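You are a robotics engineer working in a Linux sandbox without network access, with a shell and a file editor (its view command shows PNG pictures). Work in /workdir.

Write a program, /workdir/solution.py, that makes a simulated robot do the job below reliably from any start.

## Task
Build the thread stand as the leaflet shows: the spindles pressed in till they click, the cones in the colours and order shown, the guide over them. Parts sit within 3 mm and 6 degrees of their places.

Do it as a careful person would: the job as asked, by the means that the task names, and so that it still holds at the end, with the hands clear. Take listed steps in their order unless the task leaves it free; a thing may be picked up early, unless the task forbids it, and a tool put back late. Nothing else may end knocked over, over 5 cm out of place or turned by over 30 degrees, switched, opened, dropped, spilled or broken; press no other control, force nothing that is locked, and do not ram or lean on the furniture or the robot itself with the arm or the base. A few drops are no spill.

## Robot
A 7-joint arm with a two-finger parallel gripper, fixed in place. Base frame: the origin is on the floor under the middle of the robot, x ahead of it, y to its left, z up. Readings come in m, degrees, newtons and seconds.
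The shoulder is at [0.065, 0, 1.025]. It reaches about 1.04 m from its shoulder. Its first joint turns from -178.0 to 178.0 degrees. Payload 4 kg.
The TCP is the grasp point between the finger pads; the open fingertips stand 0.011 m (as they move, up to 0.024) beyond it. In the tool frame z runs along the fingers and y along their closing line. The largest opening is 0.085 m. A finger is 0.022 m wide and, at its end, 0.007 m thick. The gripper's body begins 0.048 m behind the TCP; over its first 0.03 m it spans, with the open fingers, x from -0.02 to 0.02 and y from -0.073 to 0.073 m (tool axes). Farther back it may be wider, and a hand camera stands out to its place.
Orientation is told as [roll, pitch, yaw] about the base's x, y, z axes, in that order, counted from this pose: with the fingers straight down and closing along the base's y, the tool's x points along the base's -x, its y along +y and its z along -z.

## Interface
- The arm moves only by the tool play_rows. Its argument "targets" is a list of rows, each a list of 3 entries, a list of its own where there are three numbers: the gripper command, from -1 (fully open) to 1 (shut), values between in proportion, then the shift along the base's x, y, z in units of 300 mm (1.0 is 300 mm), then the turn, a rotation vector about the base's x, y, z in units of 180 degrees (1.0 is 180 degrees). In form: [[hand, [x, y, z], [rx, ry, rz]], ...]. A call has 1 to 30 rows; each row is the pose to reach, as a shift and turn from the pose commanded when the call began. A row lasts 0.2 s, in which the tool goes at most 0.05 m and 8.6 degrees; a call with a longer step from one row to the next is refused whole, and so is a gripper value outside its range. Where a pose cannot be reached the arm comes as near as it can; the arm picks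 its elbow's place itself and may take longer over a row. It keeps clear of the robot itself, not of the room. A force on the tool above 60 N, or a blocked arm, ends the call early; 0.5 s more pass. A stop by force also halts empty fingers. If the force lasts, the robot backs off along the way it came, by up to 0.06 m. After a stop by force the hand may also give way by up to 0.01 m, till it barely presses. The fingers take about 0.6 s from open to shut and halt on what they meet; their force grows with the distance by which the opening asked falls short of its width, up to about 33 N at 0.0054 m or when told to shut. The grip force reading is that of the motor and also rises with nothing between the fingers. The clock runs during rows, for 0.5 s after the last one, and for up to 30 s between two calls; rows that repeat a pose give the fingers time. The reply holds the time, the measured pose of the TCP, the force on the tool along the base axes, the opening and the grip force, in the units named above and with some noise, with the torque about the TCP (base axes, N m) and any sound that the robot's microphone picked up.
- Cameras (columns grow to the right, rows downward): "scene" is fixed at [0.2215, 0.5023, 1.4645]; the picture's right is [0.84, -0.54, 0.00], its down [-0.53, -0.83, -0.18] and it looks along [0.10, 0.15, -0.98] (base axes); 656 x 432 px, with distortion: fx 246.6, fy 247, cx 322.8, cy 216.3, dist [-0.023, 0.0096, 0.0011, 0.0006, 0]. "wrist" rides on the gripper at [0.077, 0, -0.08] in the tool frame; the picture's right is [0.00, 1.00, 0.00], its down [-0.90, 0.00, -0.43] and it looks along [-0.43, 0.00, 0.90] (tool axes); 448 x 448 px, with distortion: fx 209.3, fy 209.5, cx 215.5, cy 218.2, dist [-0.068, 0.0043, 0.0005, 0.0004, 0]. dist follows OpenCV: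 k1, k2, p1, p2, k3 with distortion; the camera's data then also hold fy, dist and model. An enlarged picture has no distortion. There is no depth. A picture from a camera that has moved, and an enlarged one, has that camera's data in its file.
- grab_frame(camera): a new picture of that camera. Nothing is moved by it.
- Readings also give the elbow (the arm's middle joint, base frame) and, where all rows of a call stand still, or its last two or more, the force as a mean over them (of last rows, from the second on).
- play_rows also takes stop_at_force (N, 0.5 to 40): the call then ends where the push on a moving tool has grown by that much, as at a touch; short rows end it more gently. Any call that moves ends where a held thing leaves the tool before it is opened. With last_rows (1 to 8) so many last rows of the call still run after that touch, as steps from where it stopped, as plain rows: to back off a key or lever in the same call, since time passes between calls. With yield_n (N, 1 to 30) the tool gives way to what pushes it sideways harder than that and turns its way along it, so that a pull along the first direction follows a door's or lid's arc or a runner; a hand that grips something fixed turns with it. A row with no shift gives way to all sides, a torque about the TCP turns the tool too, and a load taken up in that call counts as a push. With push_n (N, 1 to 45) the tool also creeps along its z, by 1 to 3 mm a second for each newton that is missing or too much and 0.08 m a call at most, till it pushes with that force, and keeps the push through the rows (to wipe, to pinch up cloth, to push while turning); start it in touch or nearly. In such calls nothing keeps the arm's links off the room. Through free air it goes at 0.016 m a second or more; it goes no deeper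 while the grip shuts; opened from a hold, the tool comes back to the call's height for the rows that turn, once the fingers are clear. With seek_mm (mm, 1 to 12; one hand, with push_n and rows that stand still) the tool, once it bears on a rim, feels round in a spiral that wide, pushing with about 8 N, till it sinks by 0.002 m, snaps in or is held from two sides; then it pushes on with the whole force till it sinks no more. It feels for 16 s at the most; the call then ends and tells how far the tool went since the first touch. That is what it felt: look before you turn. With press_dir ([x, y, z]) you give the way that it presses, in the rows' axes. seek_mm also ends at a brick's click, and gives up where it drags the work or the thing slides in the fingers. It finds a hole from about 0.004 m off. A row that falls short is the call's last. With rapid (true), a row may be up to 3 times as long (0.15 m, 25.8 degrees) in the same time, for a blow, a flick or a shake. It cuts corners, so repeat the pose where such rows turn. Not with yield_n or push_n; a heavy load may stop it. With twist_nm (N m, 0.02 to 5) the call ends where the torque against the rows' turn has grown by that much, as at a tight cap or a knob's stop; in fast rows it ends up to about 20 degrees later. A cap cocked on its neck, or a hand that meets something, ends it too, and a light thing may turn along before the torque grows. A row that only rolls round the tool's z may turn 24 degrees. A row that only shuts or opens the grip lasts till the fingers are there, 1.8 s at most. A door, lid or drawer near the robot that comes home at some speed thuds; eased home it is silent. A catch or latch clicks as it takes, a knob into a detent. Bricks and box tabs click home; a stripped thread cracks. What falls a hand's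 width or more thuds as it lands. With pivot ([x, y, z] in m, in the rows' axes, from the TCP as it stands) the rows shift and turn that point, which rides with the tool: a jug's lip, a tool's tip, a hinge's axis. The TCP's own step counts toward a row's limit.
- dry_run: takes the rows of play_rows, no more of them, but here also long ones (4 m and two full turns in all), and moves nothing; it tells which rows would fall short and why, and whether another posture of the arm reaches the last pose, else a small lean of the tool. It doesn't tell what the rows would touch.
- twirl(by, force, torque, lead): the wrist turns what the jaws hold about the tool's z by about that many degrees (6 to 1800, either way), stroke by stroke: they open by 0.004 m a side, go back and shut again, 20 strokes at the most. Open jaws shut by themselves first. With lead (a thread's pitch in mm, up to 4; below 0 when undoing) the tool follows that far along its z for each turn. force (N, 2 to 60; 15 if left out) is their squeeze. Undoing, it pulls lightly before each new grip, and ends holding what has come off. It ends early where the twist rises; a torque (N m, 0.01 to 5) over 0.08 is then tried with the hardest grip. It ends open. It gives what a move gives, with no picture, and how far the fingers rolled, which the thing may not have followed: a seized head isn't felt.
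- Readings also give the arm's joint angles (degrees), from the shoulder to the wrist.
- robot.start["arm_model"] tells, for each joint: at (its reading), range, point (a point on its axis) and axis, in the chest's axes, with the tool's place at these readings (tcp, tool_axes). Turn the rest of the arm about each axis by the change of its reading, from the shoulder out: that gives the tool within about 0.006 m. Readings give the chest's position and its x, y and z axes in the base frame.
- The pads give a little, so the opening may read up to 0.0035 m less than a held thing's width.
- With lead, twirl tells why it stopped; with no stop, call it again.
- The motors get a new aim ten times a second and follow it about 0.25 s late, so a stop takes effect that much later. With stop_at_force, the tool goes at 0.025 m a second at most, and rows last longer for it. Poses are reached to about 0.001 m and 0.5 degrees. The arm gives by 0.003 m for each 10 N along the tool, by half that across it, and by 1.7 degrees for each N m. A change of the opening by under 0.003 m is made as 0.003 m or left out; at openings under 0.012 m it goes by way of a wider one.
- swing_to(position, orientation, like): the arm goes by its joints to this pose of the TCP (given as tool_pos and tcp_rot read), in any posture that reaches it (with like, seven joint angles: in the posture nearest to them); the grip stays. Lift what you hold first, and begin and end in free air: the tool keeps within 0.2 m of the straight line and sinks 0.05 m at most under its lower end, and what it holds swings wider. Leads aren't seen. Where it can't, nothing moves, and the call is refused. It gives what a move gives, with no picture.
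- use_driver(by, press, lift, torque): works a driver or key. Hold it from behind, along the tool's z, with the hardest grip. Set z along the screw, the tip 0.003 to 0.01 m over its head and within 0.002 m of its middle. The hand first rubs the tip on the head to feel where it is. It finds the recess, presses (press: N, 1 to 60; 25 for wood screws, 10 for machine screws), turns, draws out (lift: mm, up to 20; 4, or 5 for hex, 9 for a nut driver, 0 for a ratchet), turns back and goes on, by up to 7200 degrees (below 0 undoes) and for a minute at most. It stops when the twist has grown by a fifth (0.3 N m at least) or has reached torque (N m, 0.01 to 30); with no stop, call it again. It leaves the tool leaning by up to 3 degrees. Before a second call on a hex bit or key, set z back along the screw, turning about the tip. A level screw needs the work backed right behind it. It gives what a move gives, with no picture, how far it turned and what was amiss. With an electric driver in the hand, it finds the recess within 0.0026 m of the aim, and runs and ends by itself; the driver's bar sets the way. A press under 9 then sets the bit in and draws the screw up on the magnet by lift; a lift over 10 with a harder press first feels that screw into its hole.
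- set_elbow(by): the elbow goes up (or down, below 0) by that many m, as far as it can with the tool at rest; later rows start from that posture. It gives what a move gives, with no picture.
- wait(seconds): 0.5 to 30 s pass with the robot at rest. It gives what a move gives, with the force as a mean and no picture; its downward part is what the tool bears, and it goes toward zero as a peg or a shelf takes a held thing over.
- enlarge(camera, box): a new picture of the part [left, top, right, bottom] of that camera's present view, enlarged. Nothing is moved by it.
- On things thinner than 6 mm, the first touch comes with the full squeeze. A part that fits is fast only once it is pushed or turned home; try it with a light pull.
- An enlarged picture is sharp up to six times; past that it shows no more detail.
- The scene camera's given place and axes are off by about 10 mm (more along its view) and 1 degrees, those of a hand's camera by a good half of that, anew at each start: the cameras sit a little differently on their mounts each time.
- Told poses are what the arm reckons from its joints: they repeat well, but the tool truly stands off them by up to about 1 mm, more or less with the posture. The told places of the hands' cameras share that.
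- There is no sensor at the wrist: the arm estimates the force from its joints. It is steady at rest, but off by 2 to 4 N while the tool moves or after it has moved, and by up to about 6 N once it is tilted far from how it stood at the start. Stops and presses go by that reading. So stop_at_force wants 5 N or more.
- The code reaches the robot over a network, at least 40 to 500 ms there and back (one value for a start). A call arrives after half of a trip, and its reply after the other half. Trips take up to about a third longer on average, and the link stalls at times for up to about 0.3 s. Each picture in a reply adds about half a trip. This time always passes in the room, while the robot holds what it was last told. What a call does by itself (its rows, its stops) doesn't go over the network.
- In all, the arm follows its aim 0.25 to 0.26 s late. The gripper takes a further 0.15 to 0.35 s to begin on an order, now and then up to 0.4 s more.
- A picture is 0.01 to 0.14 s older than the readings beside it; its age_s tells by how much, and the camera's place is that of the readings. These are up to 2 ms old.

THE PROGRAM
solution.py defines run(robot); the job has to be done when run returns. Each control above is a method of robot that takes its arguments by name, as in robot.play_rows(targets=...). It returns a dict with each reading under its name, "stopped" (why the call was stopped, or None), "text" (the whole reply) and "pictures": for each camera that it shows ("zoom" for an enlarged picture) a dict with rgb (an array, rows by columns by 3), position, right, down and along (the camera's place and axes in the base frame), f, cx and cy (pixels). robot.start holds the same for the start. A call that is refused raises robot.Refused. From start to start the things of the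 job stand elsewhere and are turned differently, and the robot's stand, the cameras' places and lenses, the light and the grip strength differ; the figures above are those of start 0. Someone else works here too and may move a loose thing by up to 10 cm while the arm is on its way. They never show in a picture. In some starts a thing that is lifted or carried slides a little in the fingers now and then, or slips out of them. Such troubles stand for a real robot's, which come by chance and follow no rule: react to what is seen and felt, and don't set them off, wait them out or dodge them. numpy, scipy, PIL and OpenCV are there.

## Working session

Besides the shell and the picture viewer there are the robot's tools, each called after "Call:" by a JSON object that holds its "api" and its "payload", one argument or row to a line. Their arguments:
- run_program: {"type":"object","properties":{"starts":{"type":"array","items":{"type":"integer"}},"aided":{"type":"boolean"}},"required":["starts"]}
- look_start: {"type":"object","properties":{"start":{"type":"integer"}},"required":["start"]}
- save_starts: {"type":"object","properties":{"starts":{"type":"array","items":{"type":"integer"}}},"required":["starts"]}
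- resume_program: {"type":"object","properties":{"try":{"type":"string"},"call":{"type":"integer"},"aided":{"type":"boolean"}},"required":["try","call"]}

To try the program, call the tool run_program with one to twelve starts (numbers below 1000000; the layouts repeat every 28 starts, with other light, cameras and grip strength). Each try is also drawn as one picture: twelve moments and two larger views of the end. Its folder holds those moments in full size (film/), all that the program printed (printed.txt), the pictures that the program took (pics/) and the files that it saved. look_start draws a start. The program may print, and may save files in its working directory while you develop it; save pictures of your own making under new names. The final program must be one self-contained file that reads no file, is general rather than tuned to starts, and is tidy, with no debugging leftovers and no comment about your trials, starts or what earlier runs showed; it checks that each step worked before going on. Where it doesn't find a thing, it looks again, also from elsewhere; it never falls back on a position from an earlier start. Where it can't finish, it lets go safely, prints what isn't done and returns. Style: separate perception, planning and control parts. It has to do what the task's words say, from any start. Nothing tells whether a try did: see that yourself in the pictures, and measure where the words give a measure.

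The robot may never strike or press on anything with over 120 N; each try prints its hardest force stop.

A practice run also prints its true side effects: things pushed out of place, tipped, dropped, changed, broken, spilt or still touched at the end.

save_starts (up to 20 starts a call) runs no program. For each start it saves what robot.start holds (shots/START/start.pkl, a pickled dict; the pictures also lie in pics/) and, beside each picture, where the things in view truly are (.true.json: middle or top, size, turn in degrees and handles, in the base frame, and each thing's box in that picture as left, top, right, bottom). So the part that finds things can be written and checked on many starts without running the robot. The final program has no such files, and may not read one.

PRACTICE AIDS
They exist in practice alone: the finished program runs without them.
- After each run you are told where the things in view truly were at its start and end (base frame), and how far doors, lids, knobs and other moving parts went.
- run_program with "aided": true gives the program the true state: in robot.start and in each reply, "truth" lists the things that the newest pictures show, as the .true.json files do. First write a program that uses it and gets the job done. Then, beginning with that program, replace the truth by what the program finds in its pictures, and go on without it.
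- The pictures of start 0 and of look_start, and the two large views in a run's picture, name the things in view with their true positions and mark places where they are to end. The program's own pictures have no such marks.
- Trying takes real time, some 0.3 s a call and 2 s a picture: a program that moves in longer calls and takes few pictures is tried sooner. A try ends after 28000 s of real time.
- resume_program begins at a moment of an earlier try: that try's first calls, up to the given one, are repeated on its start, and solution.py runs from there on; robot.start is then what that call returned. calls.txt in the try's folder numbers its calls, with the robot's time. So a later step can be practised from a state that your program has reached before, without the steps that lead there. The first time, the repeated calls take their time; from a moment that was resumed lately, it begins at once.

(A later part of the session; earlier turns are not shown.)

```bash
cd /workdir && cat src/d_search.py
```

```text
from c_vision import *  # LINK


def find_base(view):
    """The base's pose from one picture, by its colour, its size and its edges; None if it doesn't show."""
    logs = np.log(cv2.GaussianBlur(view.rgb, (0, 0), 1) + 8)
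    red, green, blue = np.moveaxis(logs - np.median(logs - logs.mean(-1, keepdims=True), axis=(0, 1)), -1, 0)
    found = []
    for least in (0.12, 0.25):
        teal = (np.minimum(green, blue) - red > least) & (np.abs(blue - green) < 0.22)
        teal = cv2.morphologyEx(teal.astype(np.uint8), cv2.MORPH_OPEN, np.ones((3, 3)))
        blobs = sorted(cv2.findContours(teal, cv2.RETR_EXTERNAL, cv2.CHAIN_APPROX_NONE)[0], key=cv2.contourArea)
        for blob in blobs[-4:]:
            rim = view.on_level(blob[:, 0], view.eye[2] - 1) - view.eye
            middle, sides, angle = cv2.minAreaRect(rim[:, :2].astype(np.float32))
            if not 2.1 * min(sides) < max(sides) < 3.5 * min(sides):
                continue
            top = view.eye + np.r_[middle, -1] * 2 * BASE_PLATE.half[0] / max(sides)
            for yaw in angle + 90 * (sides[1] > sides[0]) + np.array([0, 180]):
                frame = pose(top - UP * BASE_TOP * MM, turn(UP * yaw * DEG))
                found.append(locate([view], BASE, Guess(frame, (6, 6, 15, 1, 1, 2), frame)))
    frame, borne = max(found, key=lambda entry: entry[1], default=(None, 0))
    return pose(frame[:3, 3], axes_from(UP, frame[:3, 0])) if borne > 0.55 else None


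# Colours against white paper: the logs of red over green, of blue over green and of the brightness.
PALETTE = [("wood", 0.17, -0.35, -0.4), ("wood", 0.25, -0.42, -0.9), ("table", -0.15, -0.07, -0.4),
           ("table", -0.17, -0.09, -0.9), ("teal", -0.36, 0.07, -0.35), ("black", 0.02, 0.0, -1.35),
           ("white", 0.02, -0.03, -0.15), ("red", 0.8, -0.1, -1.1), ("yellow", 0.2, -0.8, -0.7),
           ("green", -0.42, -0.36, -1.2), ("blue", -0.24, 0.38, -1.2)]


def colour_names(logs):
    """The palette's nearest name for each colour, given as logs of its share of white."""
    weights = np.array([1, 1, 0.27], np.float32)
    seen = np.stack([logs[..., 0] - logs[..., 1], logs[..., 2] - logs[..., 1], logs.mean(-1)], axis=-1) * weights
    misses = [((seen - np.float32(colour) * weights) ** 2).sum(-1) for _, *colour in PALETTE]
    return np.array([name for name, *_ in PALETTE])[np.argmin(misses, axis=0)]


def find_leaflet(views, base):
    """The pose of the leaflet that stands behind the base; None if it doesn't show."""
    expected = base @ pose(np.array([30, 100, -4]) * MM)
    frame, borne = locate(views, LEAFLET, Guess(expected, (50, 25, 0.5, 0.1, 0.1, 4), expected))
    return frame if borne > 0.6 else None


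def on_leaflet(leaflet, spots):
    return apply(leaflet @ LEAFLET_FACE, np.asarray(spots) * MM)


def paper_white(views, leaflet):
    """The logs of the colour of the leaflet's bare paper."""
    points = on_leaflet(leaflet, [(x, y, 0) for x in range(-200, 201, 10) for y in range(10, 291, 10)])
    logs = np.vstack([view.sample(view.logs, view.project(points[view.shows(points)])) for view in views])
    return np.median(logs[logs.mean(1) > np.median(logs.mean(1))], axis=0)


def read_cone_order(view, leaflet):
    """The cones' colours from left to right in the leaflet's picture of the stand; None if they aren't clear."""
    white = paper_white([view], leaflet)
    patches = np.array(PICTURED_CONES)[:, None] + [(x, y, 0) for x in range(-3, 4) for y in range(-6, 7, 2)]
    readings = []
    for offset in itertools.product(range(-6, 7, 2), (-4, 0, 4), (0,)):
        points = on_leaflet(leaflet, patches + offset)
        if view.shows(points).all():
            names = colour_names(view.sample(view.logs, view.project(points)) - white)
            shares = np.array([(names == colour).mean(1) for colour in CONE_COLOURS])
            readings.append((shares.max(0).min(), [CONE_COLOURS[i] for i in shares.argmax(0)]))
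    clear, order = max(readings, default=(0, []))
    return order if clear > 0.7 and len(set(order)) == len(HOLES) else None


@lru_cache(maxsize=None)
def rest_pattern(kind, tilt):
    """A part lying on the origin at a tilt: its pose, points inside it (the first near its middle), points beside it."""
    shape, axes = kind.shape, turn(EX * tilt * DEG)
    frame = pose(np.r_[-(axes @ shape.middle)[:2], -(shape.corners @ axes[2]).min()], axes)
    cloud = np.random.default_rng(0).uniform(shape.low - 14 * MM, shape.high + 14 * MM, (30000, 3))
    depth = shape.distance(cloud)
    inside = apply(frame, cloud[depth < -1.5 * MM][:200])
    anchor = inside[np.linalg.norm(inside - inside.mean(0), axis=1).argmin()]
    beside = apply(frame, cloud[(6 * MM < depth) & (depth < 14 * MM)][:400])
    back = inverse(frame)
    beside = beside[~shape.hides(apply(back, UP * 10), apply(back, beside - UP * 0.3), 5 * MM)]
    centred = -anchor * (1, 1, 0)
    return shifted(frame, centred), np.vstack([anchor, inside[:19]]) + centred, beside[:14] + centred


def settled(kind, frame):
    """A measured pose, made upright or flat where it is nearly so."""
    middle, axes = apply(frame, kind.shape.middle), frame[:3, :3]
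    faces = np.array([axes[:, 0], -axes[:, 0], axes[:, 1], -axes[:, 1]])
    top = faces[faces[:, 2].argmax()]
    if angle_between(axes[:, 2], UP) < 4 * DEG:
        axes = axes_from(UP, axes[:, 0])
    elif kind.turns == 0:
        axes = axes_from(axes[:, 2], np.cross(UP, axes[:, 2]))
    elif kind.turns == 4 and angle_between(top, UP) < 12 * DEG:
        axes = turn(axes[:, 2] * (np.cross(top, UP) @ axes[:, 2])) @ axes
    return pose(middle - axes @ kind.shape.middle, axes)


class Search:
    """Finds parts that rest on the table, by their colours and then by their edges in a few views."""
    PITCH = 6 * MM

    def __init__(self, views, world):
        self.views, self.world = views, world
        self.names = [colour_names(view.logs - view.camera.white) for view in views]
        xs, ys = np.meshgrid(*(np.arange(low, high, self.PITCH) for low, high in TABLE.corners[[0, -1], :2].T))
        self.grid = apply(world.board, np.stack([xs, ys, 0 * xs], axis=-1))
        self.grid[..., 2] = world.floor(self.grid) + 3 * MM

    def telling_pixels(self, view, colour):
        """Where a view shows the table, and nothing that is known and could be taken for a part of this colour."""
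        columns, rows = np.meshgrid(*(np.arange(3, size, 6) for size in view.size))
        points = view.on_level(np.stack([columns, rows], axis=-1), self.world.board[2, 3] + 2 * MM)
        shown = view.shows(points, self.world.things() + [(BASE, self.world.base)] * (colour == "teal"))
        if colour in ("white", "black", "steel"):
            shown &= TABLE.distance(apply(inverse(self.world.board), points - UP * 20 * MM)) < 0
        shown = cv2.erode(shown.reshape(rows.shape).astype(np.uint8), np.ones((2, 2)))
        return cv2.resize(shown, tuple(view.size), interpolation=cv2.INTER_NEAREST)

    def tints(self, colour):
        """For each view, how much its pixels look like the colour, and which of them count."""
        return [(cv2.GaussianBlur(np.float32(names == colour.replace("steel", "white")), (0, 0), 1),
                 self.telling_pixels(view, colour)) for view, names in zip(self.views, self.names)]

    def share(self, tints, points):
        """How much the views show a colour at sets of points (along the last axis but one)."""
        total, count = 0, 0.25 * points.shape[-2]
        for view, (tint, telling) in zip(self.views, tints):
            pixels = view.project(points)
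            shown = view.sample(telling, pixels) * view.frames(pixels)
            total, count = total + (view.sample(tint, pixels) * shown).sum(-1), count + shown.sum(-1)
        return total / count

    def likely_poses(self, kind, tints, tilt):
        """Poses at one tilt, apart from each other, that the colours speak for, with their scores, the best first."""
        frame, inside, beside = rest_pattern(kind, tilt)
        here = self.share(tints, (self.grid + inside[0])[..., None, :]).ravel()
        count = 60 if kind.turns else 1 if tilt % 180 == 0 else 8 if tilt < 45 else 36
        spots = self.grid.reshape(-1, 3)[np.argsort(-here)[:min(12000 // count, (here > 0.2).sum())]]
        frames = pose(spots[:, None], turn(np.arange(count)[:, None] * UP * 2 * np.pi / count)).reshape(-1, 4, 4)
        scores = self.share(tints, apply(frames, inside)) - 0.6 * self.share(tints, apply(frames, beside))
        frames, scores = frames[scores > 0.15] @ frame, scores[scores > 0.15]
        ends = apply(frames, kind.shape.middle + np.outer([-1, 1], UP * kind.shape.middle[2]))
        while scores.max(initial=0) > 0:
            best = scores.argmax()
            yield scores[best], frames[best]
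            scores = scores * (np.linalg.norm(ends - ends[best], axis=-1).max(1) > 28 * MM)

    def edge_score(self, shape, frame):
        seen = outlines(self.views, shape, frame, [(LEAFLET, self.world.leaflet)])
        near = [line.view.edge_near(line.pixels, line.across, 3 * MM / line.pixel_size) for line in seen]
        return np.concatenate(near).mean() if near else 0

    def is_free(self, kind, frame):
        return clearance(kind.shape.balls, frame, self.world.things()) > -6 * MM

    def guesses(self, kind, colour, count):
        """Where to look closer for so many parts of a kind and colour, each with its colour score."""
        tints = self.tints(colour)
        likely = [(score + self.edge_score(kind.shape, frame) + 0.1 * (tilt == kind.rests[0]), score, frame)
                  for tilt in kind.rests
                  for score, frame in itertools.islice(self.likely_poses(kind, tints, tilt), 4 + 2 * count)]
        for _, score, frame in sorted(likely, key=lambda entry: -entry[0])[:2 + 3 * count]:
            yield score, Guess(frame, (5, 5, 6, 6, 6, 5), apply(frame, kind.shape.middle))

    def accept(self, kind, colour, guesses):
        """Adds to the world the best of the guesses that the views bear out, as long as such parts are missing."""
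        found = [(score, *locate(self.views, kind.shape, guess, self.world.bodies()))
                 for score, guess in guesses if self.is_free(kind, guess.frame)]
        for _, frame, borne in sorted(found, key=lambda entry: -0.3 * entry[0] - entry[2]):
            shown = support(self.views, kind.shape, frame, self.world.things())[1]
            if (kind, colour) in self.world.missing() and borne > 0.45 and shown > 0.5 and self.is_free(kind, frame):
                self.world.parts.append(Part(kind, colour, settled(kind, frame)))

    def find_in_seats(self):
        """Finds missing parts that sit in their seats. A spindle there stays loose, as its click wasn't heard."""
        for seat in self.world.next_seats():
            part = Part(seat.kind, seat.colour, self.world.place_of(seat))
            if (seat.kind, seat.colour) in self.world.missing() and is_seated(self.views, self.world, part):
                self.world.parts.append(part)
                seat.part = None if seat.kind.clicks else part

    def find_missing(self):
        self.find_in_seats()
        if (SPINDLES, "steel") in self.world.missing():
            racked = self.world.board @ pose(np.array(RACK_HOLES) * MM)
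            self.accept(SPINDLES, "steel", [(1, Guess(frame, (1, 1, 1, 1, 1, 0.1), frame)) for frame in racked])
        for (kind, colour), count in Counter(self.world.missing()).items():
            self.accept(kind, colour, self.guesses(kind, colour, count))


def relocate(views, world, part):
    """Corrects the pose of a part at rest. Returns whether the views show it there or close by."""
    for spread in ((2.5, 2.5, 2, 2, 2, 3), (10, 10, 5, 8, 8, 10)):
        frame, borne = locate(views, part.kind.shape, Guess(part.pose, spread, part.middle), world.bodies(part))
        if borne > 0.5:
            frame = settled(part.kind, frame)
            part.pose = frame if part.kind.turns else pose(frame[:3, 3], axes_from(frame[:3, 2], part.pose[:3, 0]))
            return True
    return False


def vanished(view, world):
    """The loose parts that a view should show well and doesn't."""
    gone = []
    for part in world.loose():
        shape, covers = part.kind.shape, world.bodies(part)
        if view.pixel_size(part.middle) < 1.6 * MM and support([view], shape, part.pose, covers)[1] > 0.6:
            if locate([view], shape, Guess(part.pose, (3, 3, 2, 1, 1, 2), part.middle), covers)[1] < 0.3:
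                gone.append(part)
    return gone


def is_seated(views, world, part):
    """Whether the views show a part at the pose that it is given, to within what a seat allows."""
    shape = part.kind.shape
    frame, borne = locate(views, shape, Guess(part.pose, (2, 2, 2, 2, 2, 2), part.pose), world.bodies(part))
    off = step_of(inverse(part.pose) @ frame)
    if borne < 0.45 or np.linalg.norm(off[:3]) > 5 * MM or np.linalg.norm(off[3:]) > 7 * DEG:
        return False
    if part.kind is MASTS:
        part.pose = frame
    return True


def locate_in_hand(views, shape, held, spreads):
    """The pose in the tool's frame of a held part, trying ever wider spreads about the given one; None if not seen."""
    tool = views[-1].tool
    views = [view.carried(tool) for view in views]
    for spread in spreads:
        frame, borne = locate(views, shape, Guess(tool @ held, spread, tool))
        if borne > 0.45:
            return inverse(tool) @ frame
    return None


def track_base(views, world, covers, spread):
    """Corrects the pose of the base and of what it carries. Returns whether the views show it."""
    frame, borne = locate(views, BASE, Guess(world.base, spread, world.base), covers)
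    if borne > 0.45:
        world.move_base(frame)
    return borne > 0.45


def locate_mouth(views, world, seat, covers):
    """Corrects the pose of whatever bears a seat, from close views of its mouth. Returns whether they show it."""
    if seat.carrier is None:
        return track_base(views, world, covers, (1.5, 1.5, 1.5, 0.05, 0.05, 0.2))
    carrier = seat.carrier.part
    lean = 1.5 if carrier.kind is MASTS else 0.4
    covers = [cover for cover in covers if cover[1] is not carrier.pose]
    frame, borne = locate(views, carrier.kind.shape, Guess(carrier.pose, (1.5, 1.5, 1.5, lean, lean, 2), carrier.pose), covers)
    if borne > 0.4:
        carrier.pose = frame
    return borne > 0.4
```

```bash
cd /workdir && cat src/e_planning.py
```

```text
from d_search import *  # LINK

# ======================================================================================================
# Planning
# ======================================================================================================

DOWNWARD = np.diag([1.0, -1.0, -1.0])    # tool axes with the fingers down and the camera toward +x
ROW_SHIFT, ROW_TURN = 46 * MM, 8 * DEG   # longest step of a row
HOVER = 70 * MM                          # how far the hand stands back along its fingers to look at a part
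LIFT = 45 * MM                           # straight rise after taking a part, and height of arrival over its place
GAP = 12 * MM                            # room kept in transit
CRUISE = 125 * MM                        # least height over the board in transit: above any loose part
OPEN_TO_LEAVE = 13                       # opening beyond a part's width, mm
# Ways to come at a part: opening beyond its width and offset along the closing line (mm), and a demerit.
CENTRED = ((20, 0, 0), (13, 0, 0.6), (7, 0, 1.1))
OFF_CENTRE = ((25, 9, 1.0), (25, -9, 1.0))
POLE = np.array([-0.072, 0.15])          # the upright on the robot's stand, which the elbow has to keep away from


class Kinematics:
    """The arm's joints, after the model that the robot gives."""

    def __init__(self, start):
        model = start["arm_model"]
        chest = pose(start["chest position"], np.transpose(start["chest axes"]))
        self.zero, self.limits = np.radians(model["at"]), np.radians(model["range"])
        self.limits[3, 0] += 10 * DEG
        self.points, self.axes = apply(chest, model["point"]), unit(np.array(model["axis"]) @ chest[:3, :3].T)
        self.tool = chest @ pose(model["tcp"], np.transpose(model["tool_axes"]))
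        self.shoulder = self.points[1]
        self.upper, self.fore, self.hand = np.linalg.norm(
            np.diff([*self.points[1::2], self.tool[:3, 3]], axis=0), axis=1)

    def forward(self, joints):
        """The tool's pose, and a point and the direction of each joint's axis."""
        turns = turn(self.axes * (joints - self.zero)[:, None])
        steps = pose(self.points - (turns @ self.points[..., None])[..., 0], turns)
        links = np.array(list(itertools.accumulate(steps, np.matmul)))
        points, axes = (links[:, :3, :3] @ np.stack([self.points, self.axes])[..., None])[..., 0]
        return links[-1] @ self.tool, points + links[:, :3, 3], axes

    def toward(self, joints, target):
        """The least change of the joints that brings the tool to a nearby target, to first order."""
        tool, points, axes = self.forward(joints)
        rates = np.c_[np.cross(axes, tool[:3, 3] - points), 0.3 * axes].T
        error = np.r_[target[:3, 3] - tool[:3, 3], 0.3 * turn_between(tool, target)]
        return rates.T @ np.linalg.solve(rates @ rates.T + 1e-5 * np.eye(6), error)

    def follow(self, joints, tools):
        """The joints along closely spaced tool poses; None if they come near a limit or have to swerve."""
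        path, least = [], np.minimum(self.freedom(joints) - 0.1, 1)
        for tool in tools:
            step = self.toward(joints, tool)
            joints = joints + step
            joints = joints + self.toward(joints, tool)
            if (self.freedom(joints) < least).any() or np.abs(step).max() > 28 * DEG:
                return None
            path.append(joints)

    def freedom(self, joints):
        """How far each joint is from its limits and the upper arm from the pole; 1 is just enough."""
        upper_arm = np.linspace(self.shoulder, self.forward(joints)[1][3], 6)
        from_pole = np.linalg.norm(upper_arm[:, :2] - POLE, axis=1).min()
        from_limits = np.minimum(joints - self.limits[:, 0], self.limits[:, 1] - joints)
        return np.r_[from_limits / (6 * DEG), (from_pole - 115 * MM) / (22 * MM)]

    def posture(self, tool):
        """Joints for a tool pose with the elbow high and swung away from the pole."""
        way = tool[:3, 3] - self.shoulder
        joints = np.r_[np.arctan2(way[1], way[0]) - 40 * DEG, np.radians([24, -52, 90, 20, 60, 0])]
        path = self.follow(joints, self.sweep([self.forward(joints)[0], tool]))
        return None if path is None else path[-1]

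    def links(self, joints):
        """Balls (x, y, z, radius) along the forearm and the upper arm's lower end."""
        points = self.forward(joints)[1]
        return np.c_[points[3] + (points[5] - points[3]) * np.linspace(0, 1, 6)[:, None], np.full(6, 60 * MM)]

    def bearing(self, tools):
        """Tool poses as place, lean of the fingers from straight down (x, y), and the camera's heading, unwrapped
        such that a blend of two bearings never rolls the camera past the robot, where the last joint ends."""
        way = tools[..., :3, 2]
        lean = unit(np.cross(-UP, way)) * angle_between(-UP, way)[..., None]
        front = (turn(-lean) @ tools[..., :3, :1])[..., 0]
        out = tools[..., :3, 3] - self.shoulder
        outward = np.arctan2(out[..., 1], out[..., 0])
        roll = (np.arctan2(front[..., 1], front[..., 0]) - outward + np.pi) % (2 * np.pi) - np.pi
        return np.concatenate([tools[..., :3, 3], lean[..., :2], (outward + roll)[..., None]], axis=-1), roll

    def sweep(self, stops, eased=False, pace=1.0):
        """Tool poses, a row apart, through the given ones (the first left out); eased ones start and end gently."""
        poses = []
        for a, b in itertools.pairwise(self.bearing(np.array(stops))[0]):
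            rows = max(np.linalg.norm((b - a)[:3]) / (ROW_SHIFT * pace), np.linalg.norm((b - a)[3:]) / ROW_TURN)
            count = int(np.ceil(1.5 * rows + 0.6 if eased else rows + 1e-6))
            shares = np.arange(1, count + 1)[:, None] / count
            mix = a + (b - a) * (shares ** 2 * (3 - 2 * shares) if eased else shares)
            poses.append(pose(mix[:, :3], turn(mix[:, 3:] * (1, 1, 0)) @ turn(mix[:, 3:] * UP) @ DOWNWARD))
        return np.concatenate(poses)

    def strain(self, tools):
        """How awkward tool poses are for the arm: about 0 at ease, 1 and more near its limits, infinite beyond."""
        ray = tools[..., :3, 3] - self.hand * tools[..., :3, 2] - self.shoulder
        reach = np.linalg.norm(ray, axis=-1)
        dip = np.arccos(np.clip((self.fore ** 2 + reach ** 2 - self.upper ** 2) / (2 * self.fore * reach), -1, 1))
        forearm = (turn(unit(np.cross(UP, ray)) * dip[..., None]) @ ray[..., None])[..., 0]
        bend, roll = angle_between(forearm, tools[..., :3, 2]), np.abs(self.bearing(tools)[1])
        full = self.upper + self.fore
        shares = np.stack([(reach - 0.88 * full) / (0.105 * full), (0.40 - reach) / 0.12, (bend / DEG - 80) / 30,
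                           (0.30 - np.hypot(ray[..., 0], ray[..., 1])) / 0.14, (roll / DEG - 60) / 108])
        cost = 1.5 * (np.maximum(shares, 0) ** 2).sum(0) + np.maximum(1 - bend / (25 * DEG), 0) + 0.1 * roll
        return np.where(shares.max(0) < 1, cost, np.inf)


@dataclass
class Load:
    """What moves with the tool: the hand at an opening (mm), and perhaps a part at a pose in the tool's frame."""
    width: float
    part: Part = None
    held: np.ndarray = None

    @property
    def balls(self):
        balls = hand_shape(int(round(self.width))).balls
        if self.part is None:
            return balls
        carried = self.part.kind.shape.balls
        return np.vstack([balls, np.c_[apply(self.held, carried[:, :3]), carried[:, 3]]])


@dataclass
class Grip:
    """A way to hold a part: the tool's pose in the part's frame, the part's width there (mm), and a demerit."""
    tool: np.ndarray
    width: float
    cost: float = 0.0


@lru_cache(maxsize=None)
def grips_for(kind):
    """All grips in which nothing but the pads touches the part, the best first."""
    grips = []
    tilts = kind.tilt + np.r_[-210:-20:12, -18:19:6, 28:140:10]
    for (height, width, demerit), tilt, bite in itertools.product(kind.holds, tilts * DEG, kind.bites):
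        sine, cosine = max(abs(np.sin(tilt)), 1e-6), abs(np.cos(tilt))
        overlap = min(12, (bite - 11 * cosine) / sine)
        if abs(tilt) > 155 * DEG or bite < 8 * sine * cosine or overlap < -9 or (overlap == 12 and bite < 12):
            continue
        axes = turn(-EY * tilt) @ DOWNWARD
        cost = abs(tilt / DEG - kind.tilt) / 25 + (tilt < -10 * DEG) + demerit + 3 * (bite < max(kind.bites))
        for side in (90, 270) if kind.turns == 1 else (90,):
            tool = turn_about_z(side * DEG) @ raised(pose(UP * height * MM, axes), (overlap - fingertip(width)) * MM)
            if clearance(hand_shape(width + 4).balls, tool, [(kind.shape, np.eye(4))]) > 0.4 * MM:
                grips.append(Grip(tool, width, cost))
    return sorted(grips, key=lambda grip: grip.cost)


def likenesses(kind, either_end=False):
    """The turns in its own frame after which a part looks the same."""
    count = kind.turns or 24
    turns = turn_about_z(np.arange(count) * 2 * np.pi / count)
    if either_end and kind.reversible:
        return np.concatenate([turns, pose(2 * kind.shape.middle, turn(EX * np.pi)) @ turns])
    return turns


@dataclass
class Transfer:
    """A way to bring a part to a seat: the grip, the opening to come with (mm), and the tool poses at both ends."""
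    part: Part
    seat: Seat
    grip: Grip
    opening: float
    take: np.ndarray
    leave: np.ndarray
    cost: float

    @property
    def load(self):
        return Load(self.grip.width, self.part, inverse(self.grip.tool))


class Planner:
    """Chooses grips, viewpoints and ways for the arm among the known things."""

    def __init__(self, kinematics, world):
        self.arm, self.world = kinematics, world
        column, pole = Shape(lathe([(0, 130), (1085, 130)])), Shape(lathe([(0, 25), (2000, 25)]))
        self.robot_body = [(column, np.eye(4)), (pole, pose([*POLE, 0]))]

    def hub(self):
        """A tool pose high over the table, and the arm's best posture there."""
        out = unit((apply(self.world.board, BOARD.centre) - self.arm.shoulder) * (1, 1, 0))
        place = (self.arm.shoulder + 0.48 * out) * (1, 1, 0) + UP * (self.world.board[2, 3] + 360 * MM)
        tool = pose(place, axes_from(-UP, out))
        return tool, self.arm.posture(tool)

    def route(self, joints, start, goal, load):
        """A free way from one tool pose to another, as its stops and the joints at its end; None if there is none."""
        bodies = self.world.bodies(load.part) + self.robot_body
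        balls = load.balls
        at_ends = min(clearance(balls, np.array([start, goal]), bodies).min() - 1.5 * MM, GAP)
        far = np.linalg.norm((goal - start)[:2, 3]) > 80 * MM
        for stops in self.detours(start, goal):
            sweeps = [self.arm.sweep(pair, pace=0.35) for pair in itertools.pairwise(stops)]
            level = np.concatenate(sweeps[1:-1] or sweeps)
            if far and (apply(level, balls[:, :3])[..., 2] - balls[:, 3]).min() < self.world.board[2, 3] + CRUISE:
                continue
            if (clearance(balls, level, bodies).min() < (GAP if far else at_ends)
                    or clearance(balls, np.concatenate([sweeps[0], sweeps[-1]]), bodies).min() < at_ends):
                continue
            path = self.follow(joints, stops)
            if path is not None:
                return stops[1:], path[-1]
        return None

    def detours(self, start, goal):
        """Ways to try: straight, then up, across and down at growing heights, with or without a bend."""
        yield [start, goal]
        middle = self.arm.sweep([start, goal], pace=0.2)
        middle = middle[len(middle) // 2]
        toward_front = self.world.board[:3, 1] * -70 * MM
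        outward = unit((middle[:3, 3] - self.arm.shoulder) * (1, 1, 0)) * 110 * MM
        for rise, bend in sorted(itertools.product(np.r_[0:120:20, 120:330:40] * MM, range(4)),
                                 key=lambda way: way[0] + 70 * MM * (way[1] > 0)):
            level = max(start[2, 3], goal[2, 3]) + rise
            over = [shifted(tool, UP * (level - tool[2, 3])) for tool in (start, middle, goal)]
            via = [shifted(over[1], (toward_front, outward, -outward)[bend - 1])] if bend else []
            stops = [start, over[0], *via, over[2], goal]
            if np.isfinite(self.arm.strain(np.array(stops[1:-1]))).all() or rise == 0:
                yield stops

    def follow(self, joints, stops):
        """The joints along straight moves through the stops, if the arm gets there with its links clear."""
        path = self.arm.follow(joints, self.arm.sweep(stops))
        if path is None:
            return None
        links = np.vstack([self.arm.links(joints) for joints in path[::-2]])
        return path if clearance(links, np.eye(4), self.world.bodies()) > GAP else None

    def viewpoints(self, aim, eye, roll, mount):
        """Tool poses, best first, from which the camera looks at a point from about the given place.

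        roll: wished heading of the camera's side of the hand, counted from the way out from the robot.
        mount: the camera's pose in the tool's frame.
        """
        swerves = np.array(list(itertools.product(np.r_[-36:37:12] * DEG, repeat=2)))
        swerves, spins, scales = (np.array(a) for a in zip(*itertools.product(
            swerves, np.arange(18) * 20 * DEG, (1.0, 0.85, 1.15))))
        axes = axes_from(aim - eye, EX) @ turn(np.c_[swerves, 0 * spins]) @ turn(spins[:, None] * UP)
        places = aim - axes[..., 2] * np.linalg.norm(aim - eye) * scales[:, None]
        tools = pose(places, axes @ turn(EX * -13 * DEG)) @ inverse(mount)
        cost = (self.arm.strain(tools) + (swerves ** 2).sum(1) / (18 * DEG) ** 2 + 5 * np.abs(scales - 1)
                + ((self.arm.bearing(tools)[1] - roll) / (40 * DEG)) ** 2)
        tools = tools[np.argsort(cost)[:min(200, np.isfinite(cost).sum())]]
        if not len(tools):
            return tools
        return tools[clearance(Load(85).balls, tools, self.world.bodies() + self.robot_body) > 1.5 * GAP]

    def sights(self, load, leave, seat, view_from):
        """Two tool poses, apart from each other and near the seat's mouth, that show it beside the held part."""
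        mouth = self.world.mouth_of(seat) + heading(np.arange(8) * np.pi / 4) * 8 * MM
        back = unit((mouth.mean(0) - view_from(leave).eye) * (1, 1, 0))
        axes = np.array([np.cross(UP, back), back, UP]) * MM
        chosen = []
        for side in (1, -1):
            offsets = np.array(list(itertools.product(side * np.r_[20, 10, 0, 32], np.r_[0:61:12], (14, 28, 42))))
            tools = shifted(leave, UP * seat.entry + offsets @ axes)
            room = clearance(load.balls, tools, self.world.bodies(load.part) + self.robot_body)
            cost = np.abs(offsets - (20 * side, 0, 0)) @ (1.5, 1, 0.7) + 1e3 * (room < 8 * MM)
            cost += 1e3 * np.isinf(self.arm.strain(tools))
            for k, tool in enumerate(tools):
                covers = [(load.part.kind.shape, tool @ load.held)]
                cost[k] += 150 * (1 - view_from(tool).shows(mouth, covers).mean())
            chosen.append(tools[cost.argmin()] if cost.min() < 1e3 else shifted(leave, UP * (seat.entry + GAP)))
        return chosen

    def stances(self, tools, width, opening, lift, part):
        """A demerit for each tool pose at which to take or leave a part (infinite: impossible).

        The hand has to come and go along its fingers at the opening, and to rise by `lift` while it holds.
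        """
        backed = np.stack([raised(tools, -back) for back in np.linspace(0, HOVER, 4)], axis=1)
        lifted = np.stack([shifted(tools, UP * lift * share) for share in (0, 0.15, 0.5, 1)], axis=1)
        cost = np.max([self.arm.strain(poses) for poses in (tools, backed[:, -1], lifted[:, -1])], axis=0)
        for bodies, wanted, weight in ((self.world.fixtures(), 4 * MM, 0.6),
                                       (self.world.things(part) + self.robot_body, 12 * MM, 5.0)):
            for hand, poses in ((Load(width + opening), backed), (Load(width), lifted)):
                left = np.flatnonzero(np.isfinite(cost))
                if len(left):
                    room = clearance(hand.balls, poses[left], bodies, wanted).min(1)
                    cost[left] += np.where(room > 0.25 * wanted, weight * (1 - room / wanted) ** 2, np.inf)
        return cost

    def takings(self, grip, part):
        """The best ways to take a part by a grip, as (demerit, tool pose, opening).

        A lying part may be taken off centre: the closing fingers then push it clear of its neighbours.
        """
        centred = part.pose @ likenesses(part.kind, either_end=True) @ grip.tool
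        openings, offsets, demerits = np.transpose(CENTRED + OFF_CENTRE * bool(abs(part.pose[2, 2]) < 0.3))
        tools = centred @ pose(np.outer(offsets, EY) * MM)[:, None]
        costs = demerits[:, None] + [self.stances(poses, grip.width, opening, LIFT, part)
                                     for poses, opening in zip(tools, openings)]
        best = costs.argmin(0)
        return [(costs[best[k], k], tools[best[k], k], openings[best[k]])
                for k in np.argsort(costs.min(0))[:4] if np.isfinite(costs[best[k], k])]

    def leavings(self, grip, part, seat):
        """The best ways to leave a part, held by a grip, in a seat, as (demerit, tool pose)."""
        tools = self.world.place_of(seat) @ likenesses(part.kind) @ grip.tool
        costs = self.stances(tools, grip.width, OPEN_TO_LEAVE, seat.entry + LIFT, part)
        return [(costs[k], tools[k]) for k in np.argsort(costs)[:6] if np.isfinite(costs[k])]

    def swing(self, start, goal):
        return np.linalg.norm(np.diff(self.arm.bearing(np.array([start, goal]))[0][:, 3:], axis=0))

    def transfers(self, parts, seats, slack=0.8):
        """Ways to bring any of the parts, which are of one kind, to a seat for its colour, the best first."""
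        found = []
        for grip in grips_for(seats[0].kind):
            if len(found) > 30 and grip.cost > min(way.cost for way in found) + slack:
                break
            leavings = {}
            for part in parts:
                for (take_cost, take, opening), seat in itertools.product(self.takings(grip, part), seats):
                    if seat.colour != part.colour:
                        continue
                    if seat not in leavings:
                        leavings[seat] = self.leavings(grip, part, seat)[:3]
                    found += [Transfer(part, seat, grip, opening, take, leave,
                                       grip.cost + take_cost + leave_cost + 0.15 * self.swing(take, leave))
                              for leave_cost, leave in leavings[seat]]
        return sorted(found, key=lambda way: way.cost)

    def parkings(self, part):
        """Free, level places on the board for a part, in each way that it can rest, as seats."""
        xs, ys = np.meshgrid(*(np.arange(low + 30 * MM, high, 25 * MM) for low, high in BOARD.corners[[0, -1], :2].T))
        spots = apply(self.world.board, np.c_[xs.ravel(), ys.ravel(), 0 * xs.ravel()])
        bodies = self.world.things(part) + [(FITTINGS, self.world.board), (BASE, self.world.base)]
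        shape, places = part.kind.shape, []
        for tilt in part.kind.parks:
            for yaw in np.arange(8 if tilt % 180 or part.kind.turns else 1) * 45 * DEG:
                frames = pose(spots) @ turn_about_z(yaw) @ rest_pattern(part.kind, tilt)[0]
                corners = apply(inverse(self.world.board) @ frames, shape.corners) - BOARD.centre
                inland = (BOARD.half - np.abs(corners))[..., :2].min((1, 2))
                room = np.minimum(clearance(shape.balls, frames, bodies, 80 * MM), 2 * inland + 10 * MM)
                for _ in range(2 if tilt % 180 else 5):
                    if room.max() > 12 * MM:
                        places.append(frames[room.argmax()])
                        room[np.linalg.norm(spots - spots[room.argmax()], axis=1) < 90 * MM] = 0
        return [Seat(part.kind, part.colour, inverse(self.world.base) @ place, entry=GAP) for place in places]

    def preparations(self, part, seats):
        """Ways to park a part, or a neighbour in its way, after which it is easier to seat; demerits count both."""
        wanted = [other for other in self.world.loose() if self.world.wants(other)]
        bodies = [(part.kind.shape, part.pose)]
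        ways = []
        for mover in (other for other in wanted if clearance(other.kind.shape.balls, other.pose, bodies) < 25 * MM):
            onward, resting = {}, mover.pose
            for way in self.transfers([mover], self.parkings(mover), slack=2.0):
                if way.seat not in onward and len(onward) < 14:
                    mover.pose = self.world.place_of(way.seat)
                    onward[way.seat] = min((then.cost for then in self.transfers([part], seats)), default=np.inf)
                    mover.pose = resting
                way.cost += onward.get(way.seat, np.inf)
                ways += [way] if np.isfinite(way.cost) else []
        return ways

    def options(self, parts, seats):
        """What to do next for the seats: direct transfers, and preparations where those are awkward; the best first."""
        ways = self.transfers(parts, seats)
        easy = [way for way in ways if way.cost < 7]
        yield from easy[:25]
        yield from sorted(ways[len(easy):] + self.preparations(parts[0], seats), key=lambda way: way.cost)[:60]

    def rehearse(self, joints, tool, way):
        """Whether the arm, from these joints, can carry out the whole of a transfer."""
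        hover, lifted = raised(way.take, -HOVER), shifted(way.take, UP * LIFT)
        coming = self.route(joints, tool, hover, Load(way.grip.width + way.opening))
        taking = coming and self.follow(coming[1], [hover, way.take, lifted])
        return taking is not None and self.delivers(taking[-1], lifted, way.leave, way.seat, way.load)

    def delivers(self, joints, tool, leave, seat, load):
        above = shifted(leave, UP * (seat.entry + LIFT))
        going = self.route(joints, tool, above, load)
        return going is not None and self.follow(going[1], [above, leave, raised(leave, -HOVER)]) is not None

    def delivery(self, joints, tool, load, seats):
        """The best seat for the held part that the arm can serve, and the tool's pose there; None if there is none."""
        grip = Grip(inverse(load.held), load.width)
        ways = [(cost + 1.5 * self.swing(tool, leave), seat, leave)
                for seat in seats for cost, leave in self.leavings(grip, load.part, seat)]
        for _, seat, leave in sorted(ways, key=lambda way: way[0])[:12]:
            if self.delivers(joints, tool, leave, seat, load):
                return seat, leave
        return None

    def aligned(self, tool, load, seat):
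        """The tool pose, turned least from the given one, at which the held part sits in a seat."""
        place, now = self.world.place_of(seat), tool @ load.held
        if seat.kind.turns:
            frames = place @ likenesses(seat.kind)
            return frames[np.linalg.norm(turn_between(now, frames), axis=1).argmin()] @ inverse(load.held)
        return pose(place[:3, 3], axes_from(place[:3, 2], now[:3, 0])) @ inverse(load.held)
```

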